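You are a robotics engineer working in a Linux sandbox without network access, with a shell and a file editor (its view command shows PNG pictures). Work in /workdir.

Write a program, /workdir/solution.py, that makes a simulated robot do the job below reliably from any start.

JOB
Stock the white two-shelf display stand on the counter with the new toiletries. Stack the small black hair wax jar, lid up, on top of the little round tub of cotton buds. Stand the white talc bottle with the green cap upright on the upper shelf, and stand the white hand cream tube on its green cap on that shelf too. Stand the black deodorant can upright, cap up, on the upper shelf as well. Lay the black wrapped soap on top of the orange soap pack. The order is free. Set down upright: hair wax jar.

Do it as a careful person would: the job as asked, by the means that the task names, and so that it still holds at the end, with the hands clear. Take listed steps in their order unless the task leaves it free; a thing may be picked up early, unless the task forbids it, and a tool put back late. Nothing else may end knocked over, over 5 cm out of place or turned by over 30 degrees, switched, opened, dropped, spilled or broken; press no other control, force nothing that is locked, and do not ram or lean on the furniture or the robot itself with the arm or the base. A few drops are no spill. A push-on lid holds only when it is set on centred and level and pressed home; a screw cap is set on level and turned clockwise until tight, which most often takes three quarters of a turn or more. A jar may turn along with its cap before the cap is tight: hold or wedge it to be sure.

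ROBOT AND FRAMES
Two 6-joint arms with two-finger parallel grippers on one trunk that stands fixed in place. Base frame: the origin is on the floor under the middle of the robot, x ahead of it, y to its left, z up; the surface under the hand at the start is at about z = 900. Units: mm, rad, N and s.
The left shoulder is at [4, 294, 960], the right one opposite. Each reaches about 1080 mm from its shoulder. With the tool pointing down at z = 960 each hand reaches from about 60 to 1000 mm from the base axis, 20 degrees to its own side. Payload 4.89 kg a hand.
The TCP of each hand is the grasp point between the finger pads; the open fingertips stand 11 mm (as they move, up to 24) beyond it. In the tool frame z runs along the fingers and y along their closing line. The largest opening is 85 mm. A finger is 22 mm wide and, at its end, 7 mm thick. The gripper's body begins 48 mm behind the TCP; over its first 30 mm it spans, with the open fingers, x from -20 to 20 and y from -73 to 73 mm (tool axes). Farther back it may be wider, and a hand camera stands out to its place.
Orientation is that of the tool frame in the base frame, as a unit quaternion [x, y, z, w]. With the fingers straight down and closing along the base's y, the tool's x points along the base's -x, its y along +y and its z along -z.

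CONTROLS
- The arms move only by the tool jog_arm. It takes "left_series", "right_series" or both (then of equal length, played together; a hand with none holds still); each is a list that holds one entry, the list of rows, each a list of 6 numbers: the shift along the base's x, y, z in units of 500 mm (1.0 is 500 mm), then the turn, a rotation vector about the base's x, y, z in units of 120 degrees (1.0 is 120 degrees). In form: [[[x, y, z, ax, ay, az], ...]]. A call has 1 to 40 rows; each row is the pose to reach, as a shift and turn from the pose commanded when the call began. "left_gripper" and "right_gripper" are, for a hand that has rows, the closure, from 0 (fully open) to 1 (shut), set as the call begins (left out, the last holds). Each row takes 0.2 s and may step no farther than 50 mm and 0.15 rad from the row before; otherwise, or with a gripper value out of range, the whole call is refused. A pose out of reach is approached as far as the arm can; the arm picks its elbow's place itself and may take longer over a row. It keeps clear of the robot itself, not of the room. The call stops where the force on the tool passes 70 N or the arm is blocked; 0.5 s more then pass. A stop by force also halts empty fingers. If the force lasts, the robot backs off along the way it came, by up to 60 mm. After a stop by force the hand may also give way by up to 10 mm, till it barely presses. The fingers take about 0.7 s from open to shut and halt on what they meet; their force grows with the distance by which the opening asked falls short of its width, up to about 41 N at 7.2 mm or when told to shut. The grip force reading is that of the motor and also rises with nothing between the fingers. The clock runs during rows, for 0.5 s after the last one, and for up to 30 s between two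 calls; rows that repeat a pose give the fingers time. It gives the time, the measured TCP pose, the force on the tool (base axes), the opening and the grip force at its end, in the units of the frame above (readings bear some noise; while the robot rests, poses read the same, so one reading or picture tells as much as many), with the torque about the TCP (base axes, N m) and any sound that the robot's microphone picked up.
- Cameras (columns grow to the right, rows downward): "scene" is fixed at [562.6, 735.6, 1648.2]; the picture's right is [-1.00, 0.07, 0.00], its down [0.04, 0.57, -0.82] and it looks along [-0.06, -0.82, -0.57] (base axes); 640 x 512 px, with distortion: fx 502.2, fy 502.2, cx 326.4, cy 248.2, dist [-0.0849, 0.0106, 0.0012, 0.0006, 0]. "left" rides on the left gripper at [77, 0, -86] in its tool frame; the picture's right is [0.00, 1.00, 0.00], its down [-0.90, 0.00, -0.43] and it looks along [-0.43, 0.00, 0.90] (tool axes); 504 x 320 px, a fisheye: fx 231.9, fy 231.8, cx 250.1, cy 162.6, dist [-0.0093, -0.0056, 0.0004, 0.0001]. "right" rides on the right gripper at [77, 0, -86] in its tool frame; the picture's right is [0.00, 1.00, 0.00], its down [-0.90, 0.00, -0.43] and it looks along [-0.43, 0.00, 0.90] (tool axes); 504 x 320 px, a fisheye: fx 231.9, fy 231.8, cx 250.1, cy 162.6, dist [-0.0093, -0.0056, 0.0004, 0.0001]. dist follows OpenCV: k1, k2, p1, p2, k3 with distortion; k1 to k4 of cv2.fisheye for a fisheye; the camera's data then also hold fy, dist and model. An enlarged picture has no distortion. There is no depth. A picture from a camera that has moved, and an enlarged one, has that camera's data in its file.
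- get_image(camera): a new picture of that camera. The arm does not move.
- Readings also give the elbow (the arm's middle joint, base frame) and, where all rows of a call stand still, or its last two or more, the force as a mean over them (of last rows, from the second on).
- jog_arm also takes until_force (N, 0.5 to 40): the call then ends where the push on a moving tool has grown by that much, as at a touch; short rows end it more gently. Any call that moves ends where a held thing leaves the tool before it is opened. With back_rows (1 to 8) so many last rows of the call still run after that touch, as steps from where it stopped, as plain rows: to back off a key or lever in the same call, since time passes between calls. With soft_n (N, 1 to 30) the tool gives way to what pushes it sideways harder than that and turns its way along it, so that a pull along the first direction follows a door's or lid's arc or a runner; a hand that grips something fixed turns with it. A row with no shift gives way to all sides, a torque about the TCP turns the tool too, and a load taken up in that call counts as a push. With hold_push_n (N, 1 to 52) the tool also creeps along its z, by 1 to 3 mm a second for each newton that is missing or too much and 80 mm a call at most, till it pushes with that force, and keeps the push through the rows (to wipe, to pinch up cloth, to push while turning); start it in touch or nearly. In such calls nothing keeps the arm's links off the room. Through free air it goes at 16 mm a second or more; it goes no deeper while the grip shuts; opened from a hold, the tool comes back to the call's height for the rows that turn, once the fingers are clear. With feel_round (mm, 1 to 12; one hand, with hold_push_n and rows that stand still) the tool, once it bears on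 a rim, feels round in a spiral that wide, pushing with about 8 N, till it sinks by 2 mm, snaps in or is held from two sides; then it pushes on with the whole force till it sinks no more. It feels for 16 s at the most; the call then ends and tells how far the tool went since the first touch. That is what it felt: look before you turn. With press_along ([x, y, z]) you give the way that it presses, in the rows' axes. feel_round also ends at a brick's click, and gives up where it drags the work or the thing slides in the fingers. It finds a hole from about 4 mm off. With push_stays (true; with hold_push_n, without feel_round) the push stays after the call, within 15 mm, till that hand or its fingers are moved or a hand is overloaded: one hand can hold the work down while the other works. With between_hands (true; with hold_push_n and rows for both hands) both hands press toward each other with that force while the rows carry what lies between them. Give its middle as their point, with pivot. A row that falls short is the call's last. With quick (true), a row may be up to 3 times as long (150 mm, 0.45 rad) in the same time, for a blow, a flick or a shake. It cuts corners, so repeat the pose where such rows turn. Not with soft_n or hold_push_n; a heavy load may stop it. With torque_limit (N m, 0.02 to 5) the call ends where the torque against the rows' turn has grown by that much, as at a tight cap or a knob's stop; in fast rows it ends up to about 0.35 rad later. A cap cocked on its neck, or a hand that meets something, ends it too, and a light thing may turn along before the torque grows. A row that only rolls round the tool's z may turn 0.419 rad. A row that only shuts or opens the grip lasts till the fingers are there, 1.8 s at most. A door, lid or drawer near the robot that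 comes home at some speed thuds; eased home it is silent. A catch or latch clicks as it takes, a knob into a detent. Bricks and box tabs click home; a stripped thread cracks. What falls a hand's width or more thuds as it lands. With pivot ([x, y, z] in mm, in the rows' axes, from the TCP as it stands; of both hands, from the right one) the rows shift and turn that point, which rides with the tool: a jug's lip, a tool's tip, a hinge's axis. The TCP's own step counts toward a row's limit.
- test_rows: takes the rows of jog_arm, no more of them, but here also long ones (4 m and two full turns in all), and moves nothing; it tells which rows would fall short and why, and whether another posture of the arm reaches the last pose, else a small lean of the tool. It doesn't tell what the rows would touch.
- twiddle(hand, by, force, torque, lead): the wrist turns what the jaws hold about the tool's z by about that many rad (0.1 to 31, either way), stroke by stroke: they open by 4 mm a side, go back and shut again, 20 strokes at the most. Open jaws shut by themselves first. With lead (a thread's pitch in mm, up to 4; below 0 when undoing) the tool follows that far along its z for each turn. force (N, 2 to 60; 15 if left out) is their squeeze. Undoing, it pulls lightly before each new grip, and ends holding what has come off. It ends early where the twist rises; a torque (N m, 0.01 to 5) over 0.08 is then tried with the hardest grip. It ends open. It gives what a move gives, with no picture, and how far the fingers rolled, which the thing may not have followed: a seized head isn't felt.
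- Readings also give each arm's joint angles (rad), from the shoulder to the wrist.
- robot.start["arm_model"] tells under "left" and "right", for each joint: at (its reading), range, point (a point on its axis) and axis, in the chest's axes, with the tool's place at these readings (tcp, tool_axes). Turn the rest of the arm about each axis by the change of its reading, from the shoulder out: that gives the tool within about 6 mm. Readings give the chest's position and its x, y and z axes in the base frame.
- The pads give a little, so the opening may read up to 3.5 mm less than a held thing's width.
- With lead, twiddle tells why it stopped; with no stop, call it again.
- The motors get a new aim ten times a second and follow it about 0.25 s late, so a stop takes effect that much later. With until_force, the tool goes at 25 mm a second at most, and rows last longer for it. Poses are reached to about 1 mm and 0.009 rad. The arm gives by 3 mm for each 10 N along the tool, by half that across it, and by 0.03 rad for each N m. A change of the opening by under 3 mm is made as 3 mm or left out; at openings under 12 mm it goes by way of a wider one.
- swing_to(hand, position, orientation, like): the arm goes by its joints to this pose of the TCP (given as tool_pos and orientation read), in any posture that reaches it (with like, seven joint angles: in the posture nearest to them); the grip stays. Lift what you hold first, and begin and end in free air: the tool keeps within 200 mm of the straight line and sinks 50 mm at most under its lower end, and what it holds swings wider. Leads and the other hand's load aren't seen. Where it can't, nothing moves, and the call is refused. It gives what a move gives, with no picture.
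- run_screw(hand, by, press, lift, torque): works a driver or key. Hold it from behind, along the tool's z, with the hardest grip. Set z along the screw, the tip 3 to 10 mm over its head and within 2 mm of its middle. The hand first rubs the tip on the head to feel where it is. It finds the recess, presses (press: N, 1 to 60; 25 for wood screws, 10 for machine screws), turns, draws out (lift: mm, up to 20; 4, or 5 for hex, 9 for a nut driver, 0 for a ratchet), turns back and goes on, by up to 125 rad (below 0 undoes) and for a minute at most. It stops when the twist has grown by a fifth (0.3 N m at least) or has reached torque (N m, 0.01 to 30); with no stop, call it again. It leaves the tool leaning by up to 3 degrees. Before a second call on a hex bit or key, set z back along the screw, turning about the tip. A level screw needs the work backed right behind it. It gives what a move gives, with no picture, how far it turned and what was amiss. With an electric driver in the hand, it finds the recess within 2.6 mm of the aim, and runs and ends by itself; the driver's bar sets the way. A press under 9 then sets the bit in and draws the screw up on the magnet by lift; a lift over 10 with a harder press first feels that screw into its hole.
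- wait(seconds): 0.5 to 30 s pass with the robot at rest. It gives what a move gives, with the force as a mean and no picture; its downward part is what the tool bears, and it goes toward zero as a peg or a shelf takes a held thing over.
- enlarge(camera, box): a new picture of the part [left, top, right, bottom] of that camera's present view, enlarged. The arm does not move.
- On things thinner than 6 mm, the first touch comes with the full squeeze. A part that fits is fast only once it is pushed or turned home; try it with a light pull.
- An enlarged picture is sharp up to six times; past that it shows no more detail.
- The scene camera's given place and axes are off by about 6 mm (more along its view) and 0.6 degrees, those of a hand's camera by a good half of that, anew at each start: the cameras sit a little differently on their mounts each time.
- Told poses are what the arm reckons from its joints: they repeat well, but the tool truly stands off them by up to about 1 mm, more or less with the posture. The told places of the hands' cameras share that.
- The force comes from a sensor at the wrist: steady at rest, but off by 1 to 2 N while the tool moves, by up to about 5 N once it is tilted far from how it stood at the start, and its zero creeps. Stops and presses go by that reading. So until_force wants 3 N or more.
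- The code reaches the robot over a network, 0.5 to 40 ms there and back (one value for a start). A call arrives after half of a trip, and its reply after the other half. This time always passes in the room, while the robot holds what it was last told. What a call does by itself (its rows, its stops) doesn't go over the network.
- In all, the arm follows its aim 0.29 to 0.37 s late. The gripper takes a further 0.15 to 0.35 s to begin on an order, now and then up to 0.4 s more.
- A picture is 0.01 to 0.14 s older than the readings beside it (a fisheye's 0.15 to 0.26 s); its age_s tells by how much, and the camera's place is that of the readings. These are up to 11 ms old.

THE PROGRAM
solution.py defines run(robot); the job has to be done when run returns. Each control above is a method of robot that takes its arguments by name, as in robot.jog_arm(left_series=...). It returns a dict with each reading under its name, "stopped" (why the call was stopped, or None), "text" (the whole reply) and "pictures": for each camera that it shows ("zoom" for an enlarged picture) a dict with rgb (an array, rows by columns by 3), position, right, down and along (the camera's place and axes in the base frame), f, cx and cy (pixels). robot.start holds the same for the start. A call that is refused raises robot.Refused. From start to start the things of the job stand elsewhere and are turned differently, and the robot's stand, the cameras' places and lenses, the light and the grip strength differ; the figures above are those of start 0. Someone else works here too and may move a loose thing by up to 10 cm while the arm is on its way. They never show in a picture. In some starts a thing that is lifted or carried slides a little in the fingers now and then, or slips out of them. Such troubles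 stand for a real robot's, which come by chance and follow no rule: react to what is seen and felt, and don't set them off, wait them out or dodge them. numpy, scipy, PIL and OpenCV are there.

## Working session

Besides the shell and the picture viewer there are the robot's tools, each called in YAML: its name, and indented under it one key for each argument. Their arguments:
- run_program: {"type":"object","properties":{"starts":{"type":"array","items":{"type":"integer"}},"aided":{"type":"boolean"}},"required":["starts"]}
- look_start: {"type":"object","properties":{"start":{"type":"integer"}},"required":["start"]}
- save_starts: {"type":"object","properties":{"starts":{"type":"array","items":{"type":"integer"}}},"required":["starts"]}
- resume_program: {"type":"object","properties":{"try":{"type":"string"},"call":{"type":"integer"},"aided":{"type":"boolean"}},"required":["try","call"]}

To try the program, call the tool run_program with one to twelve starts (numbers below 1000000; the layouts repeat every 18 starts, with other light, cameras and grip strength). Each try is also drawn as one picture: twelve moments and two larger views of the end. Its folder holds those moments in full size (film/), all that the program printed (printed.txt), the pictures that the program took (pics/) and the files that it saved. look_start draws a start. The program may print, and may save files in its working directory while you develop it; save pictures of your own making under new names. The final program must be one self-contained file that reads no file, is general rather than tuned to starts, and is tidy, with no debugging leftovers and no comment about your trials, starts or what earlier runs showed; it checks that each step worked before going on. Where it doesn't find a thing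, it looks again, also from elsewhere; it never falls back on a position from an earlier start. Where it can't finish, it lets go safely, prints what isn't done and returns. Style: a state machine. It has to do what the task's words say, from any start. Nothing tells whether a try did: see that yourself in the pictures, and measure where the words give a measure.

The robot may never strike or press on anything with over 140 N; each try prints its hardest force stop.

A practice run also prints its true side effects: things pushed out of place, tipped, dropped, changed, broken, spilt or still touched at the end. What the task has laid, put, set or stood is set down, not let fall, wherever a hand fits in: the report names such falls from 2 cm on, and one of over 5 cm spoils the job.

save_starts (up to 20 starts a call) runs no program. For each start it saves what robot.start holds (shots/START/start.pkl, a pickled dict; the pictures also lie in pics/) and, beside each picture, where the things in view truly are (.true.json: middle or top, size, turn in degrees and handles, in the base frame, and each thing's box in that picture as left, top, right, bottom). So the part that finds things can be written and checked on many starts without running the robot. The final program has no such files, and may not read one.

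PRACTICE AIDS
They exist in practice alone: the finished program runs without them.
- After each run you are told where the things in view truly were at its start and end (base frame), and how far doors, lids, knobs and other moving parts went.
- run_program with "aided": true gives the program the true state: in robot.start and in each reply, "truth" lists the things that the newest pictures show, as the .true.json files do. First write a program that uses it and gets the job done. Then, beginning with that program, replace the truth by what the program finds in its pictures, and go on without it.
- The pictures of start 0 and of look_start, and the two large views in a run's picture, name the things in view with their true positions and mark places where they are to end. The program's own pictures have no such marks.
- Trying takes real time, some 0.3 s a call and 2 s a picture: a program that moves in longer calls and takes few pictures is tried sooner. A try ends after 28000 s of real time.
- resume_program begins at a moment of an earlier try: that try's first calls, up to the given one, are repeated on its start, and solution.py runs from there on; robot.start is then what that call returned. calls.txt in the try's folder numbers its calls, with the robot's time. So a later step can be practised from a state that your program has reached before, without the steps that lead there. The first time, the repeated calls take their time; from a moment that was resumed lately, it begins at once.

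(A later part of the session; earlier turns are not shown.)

```bash
cd /workdir; cat src/d_planning.py src/g_body.py
```

```text
# ---------------------------------------------------------------- planning

LEAST_COMFORT = 0.35


@dataclass(frozen=True, eq=False)
class Task:
    """Where a thing goes and how it may be held; the grips are given in the thing's own frame."""
    kind: Kind
    wording: str
    headings: tuple         # (heading of the fingers, cost)
    tilts: tuple            # best first, as are the heights and the setbacks
    heights: tuple
    setbacks: tuple
    onto: Kind = None       # None: onto the upper shelf
    slot: float = 0.0       # the wished place along the upper shelf
    aside: bool = False

    def detour(self):
        """The task of moving the thing, by any grip, to a free spot of the counter."""
        return replace(self, onto=None, aside=True, tilts=(90, 75, 105, 60, 120, 45, 135, 30, 150, 0),
                       heights=(self.heights[0], 0.5 * self.kind.height, 0.3 * self.kind.height), setbacks=(3, 9, 14))


ANY_HEADING = tuple((heading, 0.0) for heading in range(0, 360, 15))
TASKS = (
    Task(TALC, "talc bottle upright on the upper shelf", ((0, 0), (180, 0), (90, 0.3), (270, 0.3)),
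         (60, 70, 50, 80, 90), (100, 112, 88), (7, 12), slot=-180),
    Task(TUBE, "hand cream tube on its cap on the upper shelf", ((90, 0), (270, 0), (0, 0.1), (180, 0.1)),
         (50, 55, 45, 62, 70, 80, 90), (52, 60, 46), (3, 8, 12), slot=-60),
    Task(CAN, "deodorant can upright on the upper shelf", ANY_HEADING,
         (70, 62, 80, 90, 55), (68, 78, 58), (6, 9, 12), slot=70),
    Task(JAR, "hair wax jar on the cotton bud tub", ANY_HEADING,
         (40, 45, 35, 50, 62, 75), (32, 36, 26), (2, 6, 10), onto=TUB),
    Task(SOAP, "wrapped soap on the orange soap pack", ((0, 0), (180, 0)),
         (32, 38, 26, 44), (26, 28), (2, 10), onto=PACK),
)
ORDER = {task.kind: task for task in TASKS}


@dataclass
class Grip:
    hand: str
    inside: np.ndarray      # the tool's pose in the thing's frame
    width: float
    cost: float

    @property
    def opening(self):
        return min(MAX_GAP, self.width + 32)

    def resembles(self, other):
        return self.hand == other.hand and angle_between(self.inside, other.inside) < 17


@dataclass
class Placing:
    pose: np.ndarray        # the thing's resting pose
    entry: list             # tool poses from free air to just above the place
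    tool: np.ndarray        # the tool's pose when the thing rests
    exit: list
    merit: float


@dataclass
class World:
    stand: np.ndarray = None
    things: dict = field(default_factory=dict)

    def places(self, kind):
        """Points on the counter, the shelves and the things where a thing may rest."""
        upper = grid_points(np.arange(SHELF_FRONT, SHELF_BACK, 10), np.arange(-SHELF_SIDE, SHELF_SIDE, 10), [UPPER_SHELF])
        if kind is TUB:
            return apply(self.stand, upper)
        lower = grid_points(np.arange(-430, 170, 10), np.arange(-500, 501, 10), [0])
        lower[np.all(np.abs(lower[:, :2]) < [100, 300], axis=1), 2] = LOWER_SHELF
        places = [apply(self.stand, np.r_[lower, upper])]
        base = ORDER[kind].onto if kind in ORDER else None
        if base in self.things:
            places.append(apply(self.things[base], grid_points([-10, 0, 10], [-10, 0, 10], [base.height])))
        return np.concatenate(places)

    def contents(self, without=()):
        """The stand and the things."""
        if self.stand is None:
            return []
        boards = [Obstacle(self.stand @ pose, parts, 3.0 * (k > 0)) for k, (pose, parts) in enumerate(STAND_BOARDS)]
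        return boards + [Obstacle(pose, kind.parts, 5.0) for kind, pose in self.things.items() if kind not in without]

    def obstacles(self, without=()):
        behind = Obstacle(*UNEXPLORED) if self.stand is None else Obstacle(self.stand @ WALL[0], WALL[1], 3.0)
        return [Obstacle(*part) for part in (COUNTER, *TRUNK)] + [behind] + self.contents(without)

    def knows(self, task):
        return task.kind in self.things and (task.onto is None or task.onto in self.things)

    def fulfils(self, task):
        if not self.knows(task) or lean_of(self.things[task.kind]) > 10:
            return False
        if task.onto is None:
            x, _, z = (np.linalg.inv(self.stand) @ self.things[task.kind])[:3, 3]
            return abs(z - UPPER_SHELF) < 6 and x > SHELF_FRONT + 20
        x, y, z = (np.linalg.inv(self.things[task.onto]) @ self.things[task.kind])[:3, 3]
        return abs(z - task.onto.height) < 6 and np.hypot(x, y) < 0.5 * task.onto.section(10)[1]


def backed(pose, back, up=0.0, aside=0.0):
    """A tool pose moved level against its heading, upwards and to its left."""
    left = pose[:3, 1] * [1, 1, 0] / max(np.hypot(*pose[:2, 1]), 1e-6)
    return shifted(pose, up * UP + aside * left - back * np.cross(left, UP))


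def withdrawn(pose, by):
    return shifted(pose, -by * pose[..., :3, 2])


def load_points(kind, inside):
    return apply(np.linalg.inv(inside), skin(kind))


class Planner:
    """Chooses grips, places and routes that keep the arms and their loads clear of everything known."""
    STANDOFF = 90.0
    LIFT = 30.0
    HOVER = 28.0

    def __init__(self, arms, world, tool_of):
        self.arms, self.world, self.tool_of = arms, world, tool_of
        self.random = np.random.default_rng(0)

    def obstacles(self, hand, without=(), other_parked=False):
        other = other_hand(hand)
        resting = self.arms[other].obstacles(parked(other) if other_parked else self.tool_of(other))
        return self.world.obstacles(without) + resting

    def grips(self, task, hand):
        """The task's grips that the hand can take on the thing where it is, with their merit, best first."""
        kind, pose, arm = task.kind, self.world.things[task.kind], self.arms[hand]
        others, own = self.obstacles(hand, (kind,), other_parked=True), [Obstacle(pose, kind.parts)]
        groups = {}
        for (heading, cost), *ranked in itertools.product(task.headings, enumerate(task.tilts),
                                                          enumerate(task.heights), enumerate(task.setbacks)):
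            ranks, (tilt, height, setback) = zip(*ranked)
            inside = turn("z", heading) @ tool_pose((-setback, 0, height), 0, tilt)
            width = 2 * kind.section(height - 8)[0 if heading % 180 == 90 else 1]
            groups.setdefault(round(width), []).append(Grip(hand, inside, width, cost + 0.025 * sum(ranks)))
        found = []
        for group in groups.values():
            tools = pose @ np.array([grip.inside for grip in group])
            width, opening = group[0].width, group[0].opening
            comfort = np.where(tools[:, 2, 2] < -0.15, 1.0, -1.0)
            checks = [(tools, width + 10, others), (tools, opening, others + own),
                      (shifted(tools, self.LIFT * UP), width, others)]
            checks += [(withdrawn(tools, share * self.STANDOFF), opening, others + own) for share in (1, 0.6, 0.3)]
            for poses, gap, obstacles in checks:
                live = comfort > LEAST_COMFORT
                comfort[live] = np.minimum(comfort[live], arm.comfort(poses[live], gap, obstacles))
            slant = np.abs(tools[:, 2, 1])
            roll = np.abs(arm.posture(tools)[1])
            found += [(value - grip.cost - 0.6 * side - 0.04 * twist, grip)
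                      for value, grip, side, twist in zip(comfort, group, slant, roll) if value > LEAST_COMFORT]
        return sorted(found, key=lambda item: -item[0])

    def goals(self, task, grip):
        """Resting poses for the thing that would fulfil the task, each with its cost."""
        if task.aside:
            return self.free_spots(task.kind, grip)
        level = self.world.stand @ turn("z", -heading_of(np.cross(grip.inside[:3, 1], UP)))
        if task.onto is None:
            return [(frame(apply(self.world.stand, np.array([[x, y, UPPER_SHELF]]))[0], level[:3, :3]) @ turn("z", yaw),
                     0.003 * abs(y - task.slot) + 0.002 * abs(yaw) + 0.005 * (10 - x))
                    for x in (10, -10) for y in np.arange(-220, 221, 20) for yaw in (0, -15, 15, -30, 30)]
        base = self.world.things[task.onto]
        top = base[:3, 3] + task.onto.height * UP
        if task.onto.symmetry == 0:
            return [(frame(top, level[:3, :3]) @ turn("z", yaw), 0.002 * abs(yaw)) for yaw in range(-50, 51, 10)]
        return [(frame(top) @ turn("z", heading_of(base[:3, 0]) + flip + yaw), 0.015 * abs(yaw))
                for flip in (0, 180) for yaw in (0, -8, 8, -16, 16, -30, 30, -50, 50)]

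    def free_spots(self, kind, grip):
        """Resting poses on the open counter, standing ones and those with room around them cheapest."""
        spots = apply(self.world.stand, grid_points(np.arange(-340, -190, 45), np.arange(-380, 381, 60), [0]))
        room = np.min([other.distance(spots + 20 * UP) for other in self.world.contents((kind,))], axis=0)
        costs = (0.004 * np.maximum(170 - room, 0)
                 + 0.0008 * np.linalg.norm(spots - self.tool_of(grip.hand)[:3, 3], axis=1))
        goals = []
        for rank, rest in enumerate(kind.rests):
            rest = shifted(rest, -middle(kind, rest) * [1, 1, 0])
            rolls = [rest @ turn("z", roll) for roll in range(0, 360, kind.symmetry or 15)]
            rest = min(rolls, key=lambda pose: abs((pose @ grip.inside)[2, 1]) + (pose @ grip.inside)[2, 2])
            if (rest @ grip.inside)[2, 2] < -0.15:
                goals += [(frame(spots[k]) @ turn("z", yaw) @ rest, costs[k] + 0.6 * rank)
                          for k in np.argsort(costs)[:14] for yaw in range(0, 360, 30)]
        return goals

    def placing(self, task, grip):
        """The best way to set the held thing down and get the hand clear, or None."""
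        kind, arm = task.kind, self.arms[grip.hand]
        others, load = self.obstacles(grip.hand, (kind,), other_parked=True), load_points(kind, grip.inside)
        goals = self.goals(task, grip)
        if not goals:
            return None
        tools = np.array([goal for goal, _ in goals]) @ grip.inside
        comfort = np.minimum(1.0, arm.comfort(shifted(tools, self.HOVER * UP), grip.width, others, load))
        apart = self.obstacles(grip.hand, (kind, task.onto), other_parked=True)
        live = comfort > LEAST_COMFORT
        comfort[live] = np.minimum(comfort[live], arm.comfort(tools[live], grip.opening, apart))
        merits = np.where(comfort > LEAST_COMFORT, comfort - [cost for _, cost in goals], -np.inf)
        best = None
        for k in np.argsort(-merits)[:8]:
            if merits[k] == -np.inf or (best and best.merit >= merits[k]):
                break
            tool, hover = tools[k], shifted(tools[k], self.HOVER * UP)
            placed = apart + [Obstacle(goals[k][0], kind.parts)]
            entries = [[backed(hover, 130, up, aside), hover] for up, aside in ((15, 0), (15, 50), (15, -50), (70, 0))]
            exits = [[withdrawn(tool, 110)], [backed(tool, 15, 20), backed(tool, 130, 35)]]
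            way_in, entry = max(((min(1.0, self.along(arm, way, grip.width, others, load)), way) for way in entries),
                                key=lambda item: item[0])
            way_out, exit_ = max(((min(1.0, self.along(arm, [tool] + way, grip.opening, placed)), way) for way in exits),
                                 key=lambda item: item[0])
            worst = min(comfort[k], way_in, way_out)
            if worst > LEAST_COMFORT and (best is None or worst - goals[k][1] > best.merit):
                best = Placing(goals[k][0], entry, tool, exit_, worst - goals[k][1])
        return best

    def best_grip(self, task, refused):
        """The grip that is best both for taking the thing and for setting it down, or None."""
        offers = sorted((offer for hand in HANDS for offer in self.grips(task, hand)
                         if not any(offer[1].resembles(other) for other in refused)), key=lambda item: -item[0])
        best, best_total, known = None, -np.inf, {}
        for merit, grip in offers:
            if merit + 1.0 <= best_total or len(known) > 40:
                break
            alike = (grip.hand, round(grip.width), *np.round([*grip.inside[2, 2:], np.hypot(*grip.inside[:2, 3])], 2))
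            if alike not in known:
                known[alike] = self.placing(task, grip)
            if known[alike] and merit + known[alike].merit > best_total:
                best, best_total = grip, merit + known[alike].merit + 0.05
        return best

    def plan(self, task):
        """The best grip for which there is a route to the thing and a route on with it, or None."""
        refused = []
        while len(refused) < 6 and (grip := self.best_grip(task, refused)):
            tool, placing = self.world.things[task.kind] @ grip.inside, self.placing(task, grip)
            hand, load = grip.hand, load_points(task.kind, grip.inside)
            if (placing and self.route(hand, self.tool_of(hand), withdrawn(tool, self.STANDOFF), grip.opening,
                                       self.obstacles(hand, other_parked=True))
                    and self.route(hand, shifted(tool, self.LIFT * UP), placing.entry[0], grip.width,
                                   self.obstacles(hand, (task.kind,), other_parked=True), load)):
                return grip
            refused.append(grip)
        return None

    def best_of(self, hand, ways, gap, obstacles, load=None):
        """The first of the ways that is comfortable, else the least tight one."""
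        return max(ways, key=lambda way: min(1.0, self.along(self.arms[hand], way, gap, obstacles, load)))

    @staticmethod
    def along(arm, waypoints, gap, obstacles, load=None):
        """The least comfort on the legs through the waypoints."""
        poses = interpolate(waypoints, 14.0, 0.06)
        ease, roll, _ = arm.posture(np.concatenate([waypoints[0][None], poses]))
        if ease[1:].min() <= 0 or np.abs(np.diff(roll)).max() > 0.6:
            return -10.0
        return float(arm.comfort(poses, gap, obstacles, load).min())

    def route(self, hand, start, goal, gap, obstacles, load=None):
        """Waypoints from the start (left out) to the goal, or None. A load is kept low where it can be."""
        arm = self.arms[hand]
        nodes = np.array([start, goal, *self.vias(start, goal, load is None)])
        comfort = arm.comfort(nodes, gap, obstacles, load)
        places, turns = nodes[:, :3, 3], nodes[:, :3, :3]
        level = np.linalg.norm(places[:, None, :2] - places[:, :2], axis=2)
        rise = np.abs(places[:, None, 2] - places[:, 2])
        angle = np.arccos(np.clip((np.einsum("aij,bij->ab", turns, turns) - 1) / 2, -1, 1))
        height = (places[:, None, 2] + places[:, 2]) / 2 - places[:, 2].min()
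        cost = 60 + 120 * angle + (np.hypot(level, rise) if load is None else level * (1 + height / 100) + rise)
        legs = {}
        for wished, budget in ((1.2, 60), (0.7, 150), (LEAST_COMFORT, 400)):
            usable = comfort >= wished
            usable[1] = True
            queue, parents = [(0.0, 0.0, 0, None)], {}
            while queue and len(legs) < budget:
                _, spent, node, parent = heapq.heappop(queue)
                if node in parents:
                    continue
                if parent is not None:
                    if (parent, node) not in legs:
                        legs[parent, node] = self.along(arm, nodes[[parent, node]], gap, obstacles, load)
                    if legs[parent, node] < min(wished, comfort[parent] - 0.1, comfort[node] - 0.1):
                        continue
                parents[node] = parent
                if node == 1:
                    path = [1]
                    while parents[path[-1]] != 0:
                        path.append(parents[path[-1]])
                    return list(nodes[path[::-1]])
                for other in np.flatnonzero(usable):
                    total = spent + cost[node, other]
                    heapq.heappush(queue, (total + 1.5 * cost[other, 1] * (other != 1), total, int(other), node))
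        return None

    def vias(self, start, goal, empty):
        """Poses that a route may pass: above, below and behind its ends, and scattered over the counter."""
        def raised(pose, z):
            return shifted(pose, (z - pose[2, 3]) * UP)

        low = min(start[2, 3], goal[2, 3])
        levels = [z for z in low + np.array([0, 50, 110, 180, 260, 350]) if z < 1450]
        poses = [raised(end, z) for end in (start, goal, backed(goal, 90), backed(start, 90)) for z in levels]
        poses += [shifted(pose, start[:3, 3] - goal[:3, 3]) for pose in (shifted(goal, z * UP) for z in (0, 100))]
        rotvec = difference(start, goal)[1]
        for _ in range(50):
            place = self.random.uniform((330, -500, low), (680, 500, max(1400, low)))
            if empty:
                poses.append(tool_pose(place, self.random.uniform(-170, 170), self.random.choice([0, 25])))
            else:
                between = Rotation.from_rotvec(self.random.choice([0, 0.5, 1]) * rotvec).as_matrix() @ start[:3, :3]
                poses.append(frame(place) @ turn("z", self.random.uniform(-120, 120)) @ frame(rotation=between))
        return poses


def parked(hand):
    side = 1 if hand == "left" else -1
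    return tool_pose((300, side * 620, 1380), side * 20, 10)


# ---------------------------------------------------------------- the robot

class Halted(Exception):
    """A move could not be planned or did not end where it should."""


class Body:
    """The robot's controls in terms of poses, with the newest readings."""

    def __init__(self, robot):
        self.robot, self.reading = robot, robot.start
        self.arms = {hand: Arm(robot.start, hand) for hand in HANDS}

    def tool(self, hand):
        turned = Rotation.from_quat(self.reading[f"{hand}_orientation"]).as_matrix()
        return frame(self.reading[f"{hand}_tool_pos"], turned)

    def gap(self, hand):
        return float(self.reading[f"{hand}_finger_gap"])

    def is_at(self, hand, pose):
        tool = self.tool(hand)
        return np.linalg.norm(tool[:3, 3] - pose[:3, 3]) < 6 and angle_between(tool, pose) < 3

    def play(self, hand, poses, opening=None, **options):
        """Runs through the poses, one a row; returns why it was stopped, or None."""
        if opening is not None:
            options[f"{hand}_gripper"] = float(np.clip(1 - opening / MAX_GAP, 0, 1))
        while len(poses):
            now = self.tool(hand)
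            near = itertools.takewhile(lambda pose: angle_between(now, pose) < 160, poses[:40])
            rows = [np.r_[shift / 500, rotvec / np.radians(120)].tolist()
                    for shift, rotvec in (difference(now, pose) for pose in near)]
            try:
                self.reading = self.robot.jog_arm(**{f"{hand}_series": [rows]}, **options)
            except self.robot.Refused as refusal:
                raise Halted(str(refusal)) from refusal
            if self.reading["stopped"]:
                return self.reading["stopped"]
            poses = poses[len(rows):]
        return None

    def move(self, hand, waypoints, step=40.0, opening=None):
        """Moves through the waypoints and comes to rest at the last."""
        poses = list(interpolate([self.tool(hand), *waypoints], step, min(0.13, step / 300)))
        stop = self.play(hand, poses + poses[-1:] * 2, opening)
        if stop or not self.is_at(hand, poses[-1]):
            raise Halted(stop or f"the {hand} hand fell short")

    def set_fingers(self, hand, opening):
        self.play(hand, [self.tool(hand)] * 6, opening)

    def lower_to_touch(self, hand, floor):
        """Goes slowly straight down, at most to a height; tells whether something was met."""
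        now = self.tool(hand)
        lowest = shifted(now, min(floor - now[2, 3], -3.0) * UP)
        return self.play(hand, interpolate([now, lowest], 1.5), until_force=3.0) is not None

    def rest(self):
        self.reading = self.robot.wait(seconds=0.7)


class Eyes:
    """The hands' cameras, and what they tell about the world."""

    def __init__(self, body, world):
        self.body, self.world = body, world
        self.lenses = body.robot.start["pictures"]
        self.mounts = {hand: np.linalg.inv(body.tool(hand)) @ camera_pose(self.lenses[hand]) for hand in HANDS}
        self.errors, self.casts = {}, {}

    def picture(self, hand, points):
        """An enlarged picture of the given points."""
        lens = self.lenses[hand]
        local = apply(np.linalg.inv(self.body.tool(hand) @ self.mounts[hand]), points)
        radial = np.maximum(np.hypot(local[:, 0], local[:, 1]), 1e-6)
        angle = np.minimum(np.arctan2(radial, local[:, 2]), 0.9)
        pixels = local[:, :2] * (lens["f"] * angle / radial)[:, None] + [lens["cx"], lens["cy"]]
        size = np.array(lens["rgb"].shape[1::-1])
        low = np.clip(pixels.min(axis=0) - 4, 0, size - 50)
        high = np.clip(pixels.max(axis=0) + 4, low + 50, size)
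        return self.body.robot.enlarge(camera=hand, box=[int(value) for value in (*low, *high)])["pictures"]["zoom"]

    def look(self, hand, points):
        body, other = self.body, other_hand(hand)
        robot = hand_boxes(body.tool(hand), body.gap(hand)) + body.arms[other].obstacles(body.tool(other))
        return View(self.picture(hand, points), robot, body.tool(hand)[:3, :3] @ self.errors.get(hand, np.zeros(3)),
                    self.casts.get(hand, np.zeros(2)))

    def look_at_counter(self, hand):
        return self.look(hand, grid_points([320, 560, 800], self.body.tool(hand)[1, 3] + np.array([-300, 0, 300]),
                                           [COUNTER_Z]))

    def look_at_shelf(self, hand):
        side = self.body.arms[hand].side
        return self.look(hand, apply(self.world.stand, grid_points([-110, 100], side * np.array([-110, 100, 310]),
                                                                   [UPPER_SHELF, STAND_TOP])))

    def calibrate(self, hand):
        """Learns the camera's colour cast, and its true place if the fingers show clearly."""
        if hand not in self.casts:
            self.casts[hand] = colour_cast(self.look_at_counter(hand))
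        if hand not in self.errors:
            tool = self.body.tool(hand)
            view = View(self.picture(hand, apply(tool, grid_points([-14, 18], [-56, 56], [-24, 20]))))
            if (error := mount_error(view, tool, self.body.gap(hand))) is not None:
                self.errors[hand] = error

    def inspect(self, hand, kind, turning=True):
        """A close look at a thing where it is believed to be."""
        pose = self.world.things[kind]
        view = self.look(hand, (apply(pose, skin(kind))[:, None] + grid_points(*[(-22, 22)] * 3)).reshape(-1, 3))
        view.hide_behind(self.world.contents((kind,)))
        sighting = refine([view], kind, pose, turning)
        if kind is JAR and turning:
            reverse = refine([view], kind, reversed_pose(kind, sighting.pose))
            return reverse if reverse.score > sighting.score + 0.04 else sighting
        return sighting

    def take_stock(self, views):
        """Confirms the things where they are believed to be, and searches for the others."""
        world = self.world

        def hiding(kind):
            others = world.contents((kind,))
            for view in views:
                view.hide_behind(others)
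            return others

        for kind in [kind for kind in reversed(KINDS) if kind in world.things]:
            if any(task.onto is kind and world.fulfils(task) for task in TASKS):
                continue
            hiding(kind)
            sighting, settled = refine(views, kind, world.things[kind]), kind in ORDER and world.fulfils(ORDER[kind])
            if sighting.score < (0.3 if settled else 0.45):
                del world.things[kind]
            elif not settled or displacement(kind, sighting.pose, world.things[kind]) > 8:
                world.things[kind] = sighting.pose
        for kind in KINDS:
            if kind not in world.things:
                sighting = search(views, kind, world.places(kind), hiding(kind))
                if sighting.score > 0.4:
                    world.things[kind] = sighting.pose
```

```bash
cd /workdir; cat src/e_vision.py; cat dev/build.py
```

```text
# ---------------------------------------------------------------- pictures

def camera_pose(picture):
    return frame(picture["position"], np.array([picture["right"], picture["down"], picture["along"]], float).T)


def tones_of(rgb):
    """Log brightness, redness and blueness of each pixel."""
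    red, green, blue = np.moveaxis(np.log(cv2.GaussianBlur(rgb.astype(np.float32), (0, 0), 0.9) + 10), -1, 0)
    return np.dstack([(red + green + blue) / 3, red - green, blue - green])


def colour_classes(tones, cast):
    light = tones[..., 0] - np.percentile(tones[..., 0], 80)
    red, blue = tones[..., 1] - cast[0], tones[..., 2] - cast[1]
    green = np.maximum(red, blue) < -0.06
    woody = (red * WOOD_TONE[0] + blue * WOOD_TONE[1]) / (WOOD_TONE @ WOOD_TONE) > 0.5
    return np.select([green & (red < -0.21), green, (red > 0.3) & (blue < -0.3), (blue > 0.2) & (light < -0.4),
                      light < -0.85, woody, light < -0.45],
                     [GREEN, PALE_GREEN, ORANGE, PURPLE, BLACK, WOOD, GREY], WHITE).astype(np.uint8)


def edge_field(tones):
    """For each pixel, the cosine and sine of twice the direction across its edge, scaled by the edge's clearness."""
    weighted = tones * np.float32([1, 2, 2])
    across, down = (cv2.Sobel(weighted, cv2.CV_32F, *order, scale=0.125) for order in ((1, 0), (0, 1)))
    xx, yy, xy = (cv2.GaussianBlur(np.sum(product, axis=2), (0, 0), 1.0)
                  for product in (across * across, down * down, across * down))
    return np.dstack([xx - yy, 2 * xy]) / (xx + yy + 0.02 ** 2)[..., None]


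class View:
    """An enlarged picture with its camera, and with what hides parts of the room in it."""
    COARSE = 4

    def __init__(self, picture, robot=(), offset=0.0, cast=(0.0, 0.0)):
        pose = shifted(camera_pose(picture), offset)
        self.eye, self.inverse = pose[:3, 3], np.linalg.inv(pose)
        self.focal, self.centre = picture["f"], np.array([picture["cx"], picture["cy"]])
        self.size = np.array(picture["rgb"].shape[1::-1])
        self.tones = tones_of(picture["rgb"])
        self.edges, self.colours = edge_field(self.tones), colour_classes(self.tones, cast)
        grid = np.dstack(np.meshgrid(*(np.arange(0, side + self.COARSE, self.COARSE) for side in self.size)))
        self.rays = np.dstack([(grid - self.centre) / self.focal, np.ones(grid.shape[:2])]) @ pose[:3, :3].T
        self.depth = self.unblocked = np.where(np.isfinite(self.depths(robot)), 0.0, np.inf)

    def depths(self, obstacles):
        hits = [obstacle.hit(self.eye, self.rays) for obstacle in obstacles]
        return np.min([np.full(self.rays.shape[:2], np.inf), *hits], axis=0)

    def hide_behind(self, obstacles):
        self.depth = np.minimum(self.unblocked, cv2.dilate(self.depths(obstacles), np.ones((3, 3))) + 12)

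    def project(self, points):
        """Pixels and depths."""
        local = points @ self.inverse[:3, :3].T + self.inverse[:3, 3]
        return local[..., :2] / np.maximum(local[..., 2:], 1.0) * self.focal + self.centre, local[..., 2]

    def lookup(self, points):
        """Rows and columns of the points, and which of them are in sight."""
        pixels, depth = self.project(points)
        inside = np.clip(pixels, 2, self.size - 3)
        columns, rows = np.moveaxis((inside + 0.5).astype(int), -1, 0)
        limit = self.depth[(rows + self.COARSE // 2) // self.COARSE, (columns + self.COARSE // 2) // self.COARSE]
        return rows, columns, np.all(inside == pixels, axis=-1) & (depth > 20) & (depth < limit)

    def colours_at(self, points):
        rows, columns, seen = self.lookup(points)
        return np.where(seen, self.colours[rows, columns], UNSEEN)

    def squareness(self, points, normals):
        sight = self.eye - points
        return np.sum(sight * normals, axis=-1) / np.linalg.norm(sight, axis=-1)

    def outline(self, kind, pose):
        """Points on a thing's outline as seen from here, and the outline's direction at them."""
        hulls = []
        for part in kind.parts:
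            corners = apply(pose, hull_corners(part))
            pixels = self.project(corners)[0].astype(np.float32)
            order = cv2.convexHull(pixels, returnPoints=False)[:, 0]
            hulls.append((corners[np.r_[order, order[0]]], pixels[np.r_[order, order[0]]]))
        found, directions = [], []
        for loop, pixels in hulls:
            run = np.r_[0, np.cumsum(np.linalg.norm(np.diff(pixels, axis=0), axis=1))]
            at = np.arange(0, run[-1], 4.0 * self.focal / np.linalg.norm(loop.mean(axis=0) - self.eye))[:400]
            points, ahead = (np.transpose([np.interp(at + on, run, axis) for axis in loop.T]) for on in (0, 0.01))
            spots, free = self.project(points)[0][:, None], np.ones(len(points), bool)
            for _, other in hulls:
                if other is not pixels:
                    side, to = np.diff(other, axis=0), spots - other[:-1]
                    free &= np.any(side[:, 0] * to[..., 1] < side[:, 1] * to[..., 0], axis=1)
            found.append(points[free])
            directions.append((ahead - points)[free])
        return np.concatenate(found), np.concatenate(directions)

    def edge_profiles(self, points, directions, offsets, pivot, freedoms):
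        """How well an edge fits at offsets (mm) across an outline, and how each freedom moves the outline."""
        seen = self.lookup(points)[2]
        points, directions = points[seen], directions[seen]
        if not len(points):
            return np.zeros((0, len(offsets))), np.zeros((0, len(freedoms)))
        pixels, depth = self.project(points)
        along = self.project(points + directions)[0] - pixels
        normal = along[:, ::-1] * [1, -1] / (np.linalg.norm(along, axis=1, keepdims=True) + 1e-12)
        scale = (self.focal / depth)[:, None]
        spots = (pixels[:, None] + (normal * scale)[:, None] * offsets[:, None]).astype(np.float32)
        edges = cv2.remap(self.edges, spots[..., 0], spots[..., 1], cv2.INTER_LINEAR)
        cos, sin = normal[:, :1], normal[:, 1:]
        moved = np.array([points + way[:3] + np.radians(way[3]) * np.cross(UP, points - pivot) for way in freedoms])
        return (edges[..., 0] * (cos ** 2 - sin ** 2) + edges[..., 1] * 2 * cos * sin,
                np.sum((self.project(moved)[0] - pixels) * normal, axis=2).T / scale)


# ---------------------------------------------------------------- finding things in pictures

def fit_outline(views, outline, pose, pivot, freedoms, reaches):
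    """Moves a pose till its outline lies on edges; gives it with the share of the outline that does.

    Each freedom is a shift in mm and a turn about the upright through the pivot in degrees.
    """
    support, freedoms = 0.0, np.array(freedoms, float)
    for reach in reaches:
        offsets = np.arange(-2.5 * reach, 2.5 * reach, 0.5)
        centre = pose[:3, :3] @ pivot + pose[:3, 3]
        profiles = [view.edge_profiles(*outline(view, pose), offsets, centre, freedoms) for view in views]
        fits, rates = map(np.concatenate, zip(*profiles))
        if len(fits) < 12:
            return pose, 0.0
        moves = grid_points(*[np.linspace(-reach, reach, 13)] * len(freedoms))
        fits = gaussian_filter1d(maximum_filter1d(fits, 1 + 2 * int(reach / 3), axis=1), 1.0 + reach / 6, axis=1)
        index = np.clip((moves @ rates.T - offsets[0]) * 2 + 0.5, 0, len(offsets) - 1).astype(int)
        values = fits[np.arange(len(fits)), index].mean(axis=1)
        best = np.argmax(values - 0.001 * np.linalg.norm(moves, axis=1))
        support, move = float(values[best]), moves[best] @ freedoms
        pose = frame(centre + move[:3]) @ turn("z", move[3]) @ shifted(pose, -centre)
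    return pose, support


def fit_edges(views, segments, spacing, pose, freedoms, reaches):
    """Fits straight edges that are given in the pose's frame."""
    points, directions = [], []
    for start, end in np.array(segments, float):
        length = np.linalg.norm(end - start)
        points += list(np.linspace(start, end, 2 + int(length / spacing)))
        directions += [(end - start) / length] * (len(points) - len(directions))

    def outline(_, at):
        return apply(at, np.array(points)), np.array(directions) @ at[:3, :3].T

    return fit_outline(views, outline, pose, np.zeros(3), freedoms, reaches)


def mount_error(view, tool, gap):
    """How far a hand's camera sits from its told place, in tool axes, judged by the open fingers; or None."""
    segments = [[(x, sign * (gap / 2 + y), z) for x, y, z in edge] for edge in FINGER_EDGES for sign in (-1, 1)]
    seen, support = fit_edges([view], segments, 1.0, tool, np.eye(3, 4), (9, 3, 1.5))
    return tool[:3, :3].T @ (tool[:3, 3] - seen[:3, 3]) if support > 0.7 else None


def colour_cast(view):
    """A camera's colour cast, judged by the wood of the counter in front of the robot."""
    rows, columns, seen = view.lookup(grid_points(np.arange(440, 660, 8), np.arange(-300, 300, 8), [COUNTER_Z]))
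    return np.median(view.tones[rows[seen], columns[seen], 1:], axis=0) - WOOD_TONE


def find_stand(views):
    """The stand's pose from its white base on the wood and from its edges, or None."""
    along, ends = np.linspace(-270, 270, 10), (-92, -80, -68)
    white = np.r_[grid_points([-88], along, [LOWER_SHELF]), grid_points(ends, [-288, 288], [LOWER_SHELF])]
    wood = np.r_[grid_points([-112], along, [0]), grid_points(ends, [-316, 316], [0])]
    places = grid_points(np.arange(600, 1001, 10), np.arange(-300, 301, 10), [COUNTER_Z])
    poses = spread(places, [turn("z", yaw) for yaw in range(-15, 16, 3)])
    votes = 0
    for points, colour in ((white, WHITE), (wood, WOOD)):
        colours = np.array([view.colours_at(apply(poses, points)) for view in views])
        votes += np.mean(np.sum(colours == colour, axis=0) / np.maximum(np.sum(colours != UNSEEN, axis=0), 1), axis=1)
    return fit_stand(views, poses[np.argmax(votes)]) if votes.max() > 1.4 else None


def fit_stand(views, pose):
    pose, support = fit_edges(views, STAND_EDGES, 10.0, pose, (*SLIDING, (0, 0, 0, 0.2)), (16, 6, 3))
    return pose if support > 0.55 else None


def colour_match(views, kind, poses):
    """How well the colours seen at each pose are the thing's, from 0 to 1."""
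    points, normals, bands = patches(kind)
    expected = np.array([[shares.get(colour, 0) for colour in range(UNSEEN)] for _, shares in kind.colours], float)
    spots, facing = apply(poses, points), normals @ np.swapaxes(poses[:, :3, :3], 1, 2)
    slots = (np.arange(len(poses))[:, None] * len(expected) + bands) * (UNSEEN + 1)
    counts = np.zeros((len(poses), len(expected), UNSEEN + 1))
    for view in views:
        weights = np.clip(view.squareness(spots, facing) - 0.15, 0, 1)
        counts += np.bincount((slots + view.colours_at(spots)).ravel(), weights.ravel(), counts.size).reshape(counts.shape)
    counts = counts[..., :UNSEEN]
    totals = counts.sum(axis=2)
    likeness = np.sqrt(counts * expected / expected.sum(axis=1, keepdims=True)).sum(axis=2) / np.sqrt(totals + 1e-9)
    trust = totals / (totals + 0.5)
    return np.prod(trust * likeness + (1 - trust) * 0.6, axis=1) ** (1 / len(expected))


def purple_rise(views, pose):
    """Above 0 if the can's purple deepens towards the pose's cap end and stops sharply there, as it should."""
    heights, around = np.arange(36, 93, 2.0), ring_points(disc(0, 1), 24)
    purple = np.interp(heights, [36, 38, 78, 81], [0, 0.15, 0.5, 0])
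    points = apply(pose, 24 * around + heights[:, None, None] * UP)
    totals, weights = np.zeros(len(heights)), np.zeros(len(heights))
    for view in views:
        rows, columns, seen = view.lookup(points)
        weight = seen * np.clip(view.squareness(points, around @ pose[:3, :3].T) - 0.3, 0, 1)
        totals += np.sum(weight * view.tones[rows, columns, 2], axis=1)
        weights += weight.sum(axis=1)
    contrast = (purple - purple[::-1]) * (np.minimum(weights, weights[::-1]) > 0.1)
    return contrast @ (totals / (weights + 1e-9)) / (np.abs(contrast).sum() + 0.5)


@dataclass
class Sighting:
    pose: np.ndarray
    colour: float = 0.0     # how well the colours match
    support: float = 0.0    # the share of the outline that lies on edges

    @property
    def score(self):
        return self.colour * self.support


def refine(views, kind, pose, turning=True):
    """The resting pose near the given one that fits the views best."""
    views = [view for view in views if view.lookup(apply(pose, skin(kind)))[2].mean() > 0.15]
    if not views:
        return Sighting(pose)
    freedoms = (*SLIDING, (0, 0, 0, 1.2)) if turning and (kind.symmetry or is_lying(pose)) else SLIDING
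    pose, support = fit_outline(views, lambda view, at: view.outline(kind, at), pose, kind.height / 2 * UP,
                                freedoms, (14, 4))
    if kind is CAN and purple_rise(views, pose) < -0.03:
        pose = reversed_pose(kind, pose)
    return Sighting(pose, float(colour_match(views, kind, pose[None])[0]), support)


def proposals(views, kind, rest, places):
    """Poses of the thing that put its mark where the views show the mark's colours."""
    point, *colours = kind.mark
    mark, votes = apply(rest, np.array([point]))[0], 0
    for view in views:
        near = cv2.blur(np.isin(view.colours, colours).astype(np.float32), (15, 15)) > 0.06
        rows, columns, seen = view.lookup(places + mark[2] * UP)
        votes += np.where(seen, np.where(near[rows, columns], 1.0, -0.7), 0.0)
    yaws = range(0, 360, 15) if is_lying(rest) else range(0, kind.symmetry or 1, 30)
    return spread(places[votes > 0], [turn("z", yaw) @ shifted(rest, -mark * [1, 1, 0]) for yaw in yaws])


def search(views, kind, places, others):
    """The best sighting of a thing that rests on one of the places, clear of the others."""
    def clear(poses):
        axis = apply(poses, np.outer([0.25, 0.5, 0.75], kind.height * UP))
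        return np.min([other.distance(axis) for other in others], axis=(0, -1)) > 0

    best, best_score = Sighting(None), 0.0
    for rest, likelihood in zip(kind.rests, (1.0, 1.0, 0.93)):
        poses = proposals(views, kind, rest, places)
        poses = poses[clear(poses)]
        match = np.concatenate([[], *(colour_match(views, kind, poses[k:k + 2000]) for k in range(0, len(poses), 2000))])
        double = 2 * np.arctan2(poses[:, 1, 0], poses[:, 0, 0])
        keys = np.c_[poses[:, :3, 3], middle(kind, poses), 22 * np.cos(double), 22 * np.sin(double)]
        top = match.max(initial=0.0)
        for tried in range(150):
            if match.max(initial=0.0) < max(0.45, best_score, top * (0.6 if tried < 16 else 0.9)):
                break
            seed = np.argmax(match)
            match[np.linalg.norm(keys - keys[seed], axis=1) < 30] = 0
            sighting = refine(views, kind, poses[seed])
            if likelihood * sighting.score > best_score and clear(sighting.pose):
                best, best_score = sighting, likelihood * sighting.score
    return best


import glob
open('/workdir/prog.py','w').write(''.join(open(f).read() for f in sorted(glob.glob('/workdir/src/*.py'))))
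```

```bash
cd /workdir; ls runs/008_start54 runs/008_start54/film; cat runs/008_start55/log.txt | cut -c1-170 | grep -v '^\[' | head -70
```

```text
runs/008_start54:
calls.txt
film
film.png
log.txt
pics
printed.txt
rec.pkl
solution.py

runs/008_start54/film:
00_0s.png
01_14s.png
02_37s.png
03_56s.png
04_74s.png
05_90s.png
06_106s.png
07_122s.png
08_142s.png
09_169s.png
10_189s.png
11_201s.png
     found juice bottle c0.97 s0.68 =0.66 [ 627.  362. 1018.] lean0 yaw76
     found soda can c0.87 s0.65 =0.57 [583. 460. 961.] lean0 yaw0
     found deodorant can c0.92 s0.88 =0.81 [610. 241. 924.] lean90 yaw0 | true [606.0, 240.0, 924.0] t90 y90.0
     found talc bottle c0.93 s0.90 =0.83 [ 620. -326.  983.] lean0 yaw45 | true [619.0, -327.0, 981.0] t0 y47.0
     found hand cream tube c0.82 s0.73 =0.60 [485. 234. 970.] lean0 yaw30 | true [487.0, 231.0, 970.0] t0 y-146.0
     found orange soap pack c0.99 s0.84 =0.83 [ 833. -150.  929.] lean0 yaw-1 | true [836.0, -150.0, 929.0] t0 y90.0
     found wrapped soap c0.94 s0.75 =0.71 [ 710. -149.  917.] lean0 yaw82 | true [710.0, -150.0, 917.0] t0 y-8.0
     found cotton bud tub c0.99 s0.62 =0.62 [ 884.  201. 1216.] lean0 yaw0 | true [886.0, 200.0, 1215.0] t0 y90.0
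     found hair wax jar c0.92 s0.93 =0.85 [537. 132. 929.] lean0 yaw0 | true [538.0, 130.0, 928.0] t0 y90.0
     stand [871.7   1.7] 0.1 errors {'left': [1.5, 1.5, -1.2], 'right': [-0.5, 0.2, 0.0]} cpu 6.0
     -> talc bottle right tilt 50 h 100 w 47 tool lean 50 cpu 0.3
     see talc bottle c0.90 s0.73 d3.8 a1 [ 623. -324.  983.] lean0 yaw44 | true [619.0, -327.0, 981.0] t0 y47.0
     see talc bottle c0.69 s0.72 d1.5 a0 [ 624. -323.  983.] lean0 yaw44 | true [619.0, -327.0, 981.0] t0 y47.0
     touch 0.4
     see talc bottle c0.92 s0.75 d2.3 a4 [ 880. -178. 1257.] lean0 yaw4 | true [878.0, -179.0, 1255.0] t0 y2.0
     -> hand cream tube right tilt 55 h 60 w 37 tool lean 55 cpu 1.0
     see hand cream tube c0.87 s0.63 d3.6 a5 [488. 232. 970.] lean0 yaw35 | true [487.0, 231.0, 970.0] t0 y-146.0
     see hand cream tube c0.78 s0.83 d0.7 a0 [487. 232. 970.] lean0 yaw35 | true [487.0, 231.0, 970.0] t0 y-146.0
     touch 0.3
     see hand cream tube c0.73 s0.58 d2.0 a5 [ 880.  -58. 1244.] lean0 yaw5 | true [879.0, -59.0, 1244.0] t0 y179.0
     -> deodorant can left tilt 90 h 58 w 49 tool lean 0 cpu 0.4
     see deodorant can c0.90 s0.88 d1.8 a0 [611. 241. 924.] lean90 yaw0 | true [606.0, 240.0, 924.0] t90 y90.0
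     see deodorant can c0.61 s0.83 d0.9 a0 [612. 240. 924.] lean90 yaw0 | true [606.0, 240.0, 924.0] t90 y90.0
     touch 2.7
     see deodorant can c0.90 s0.90 d4.7 a0 [ 886.   82. 1238.] lean0 yaw0 | true [884.0, 82.0, 1232.0] t0 y98.0
     -> hair wax jar left tilt 40 h 32 w 47 tool lean 40 cpu 1.0
     see hair wax jar c0.91 s0.75 d1.9 a0 [538. 131. 929.] lean0 yaw0 | true [538.0, 130.0, 928.0] t0 y90.0
     see hair wax jar c0.83 s0.58 d1.5 a0 [540. 130. 929.] lean0 yaw0 | true [538.0, 130.0, 928.0] t0 y90.0
     see cotton bud tub c0.99 s0.66 d0.7 a0 [ 884.  201. 1216.] lean0 yaw0 | true [886.0, 200.0, 1215.0] t0 y90.0
     touch 0.1
     see hair wax jar c0.89 s0.79 d1.5 a0 [ 882.  202. 1288.] lean0 yaw15 | true [883.0, 201.0, 1287.0] t0 y105.0
     -> wrapped soap right tilt 32 h 26 w 64 tool lean 32 cpu 0.2
     see wrapped soap c0.81 s0.72 d0.7 a0 [ 710. -150.  917.] lean0 yaw82 | true [710.0, -150.0, 917.0] t0 y-8.0
     see wrapped soap c0.81 s0.71 d2.3 a0 [ 710. -147.  917.] lean0 yaw82 | true [710.0, -150.0, 917.0] t0 y-8.0
     see orange soap pack c0.88 s0.80 d3.1 a0 [ 836. -149.  929.] lean0 yaw-1 | true [836.0, -150.0, 929.0] t0 y90.0
     touch 0.6
     see wrapped soap c0.80 s0.72 d0.7 a0 [ 836. -148.  963.] lean0 yaw-1 | true [837.0, -149.0, 963.0] t0 y-91.0
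     kept? hair wax jar c0.94 s0.90 =0.85 d0.7 [ 882.  202. 1288.] lean0 yaw15 | true [883.0, 201.0, 1287.0] t0 y105.0
     kept? wrapped soap c0.86 s0.73 =0.62 d1.5 [ 838. -148.  963.] lean0 yaw-2 | true [837.0, -149.0, 963.0] t0 y-91.0
     kept? hand cream tube c0.83 s0.68 =0.57 d1.5 [ 879.  -57. 1244.] lean0 yaw1 | true [879.0, -59.0, 1244.0] t0 y179.0
     kept? talc bottle c0.90 s0.68 =0.62 d0.7 [ 879. -178. 1257.] lean0 yaw-1 | true [878.0, -179.0, 1255.0] t0 y2.0
     kept? deodorant can c0.94 s0.91 =0.85 d2.4 [ 884.   83. 1238.] lean0 yaw0 | true [884.0, 82.0, 1232.0] t0 y98.0
     kept? soda can c0.84 s0.67 =0.56 d0.0 [583. 460. 961.] lean0 yaw0
     kept? juice bottle c0.98 s0.67 =0.66 d0.7 [ 627.  361. 1018.] lean0 yaw78
     stand [871.7   1.7] 0.1 errors {'left': [1.5, 1.5, -1.2], 'right': [-0.5, 0.2, 0.0]} cpu 2.2
Done: talc bottle upright on the upper shelf
Done: hand cream tube on its cap on the upper shelf
Done: deodorant can upright on the upper shelf
Done: hair wax jar on the cotton bud tub
Done: wrapped soap on the orange soap pack
cpu 14
```

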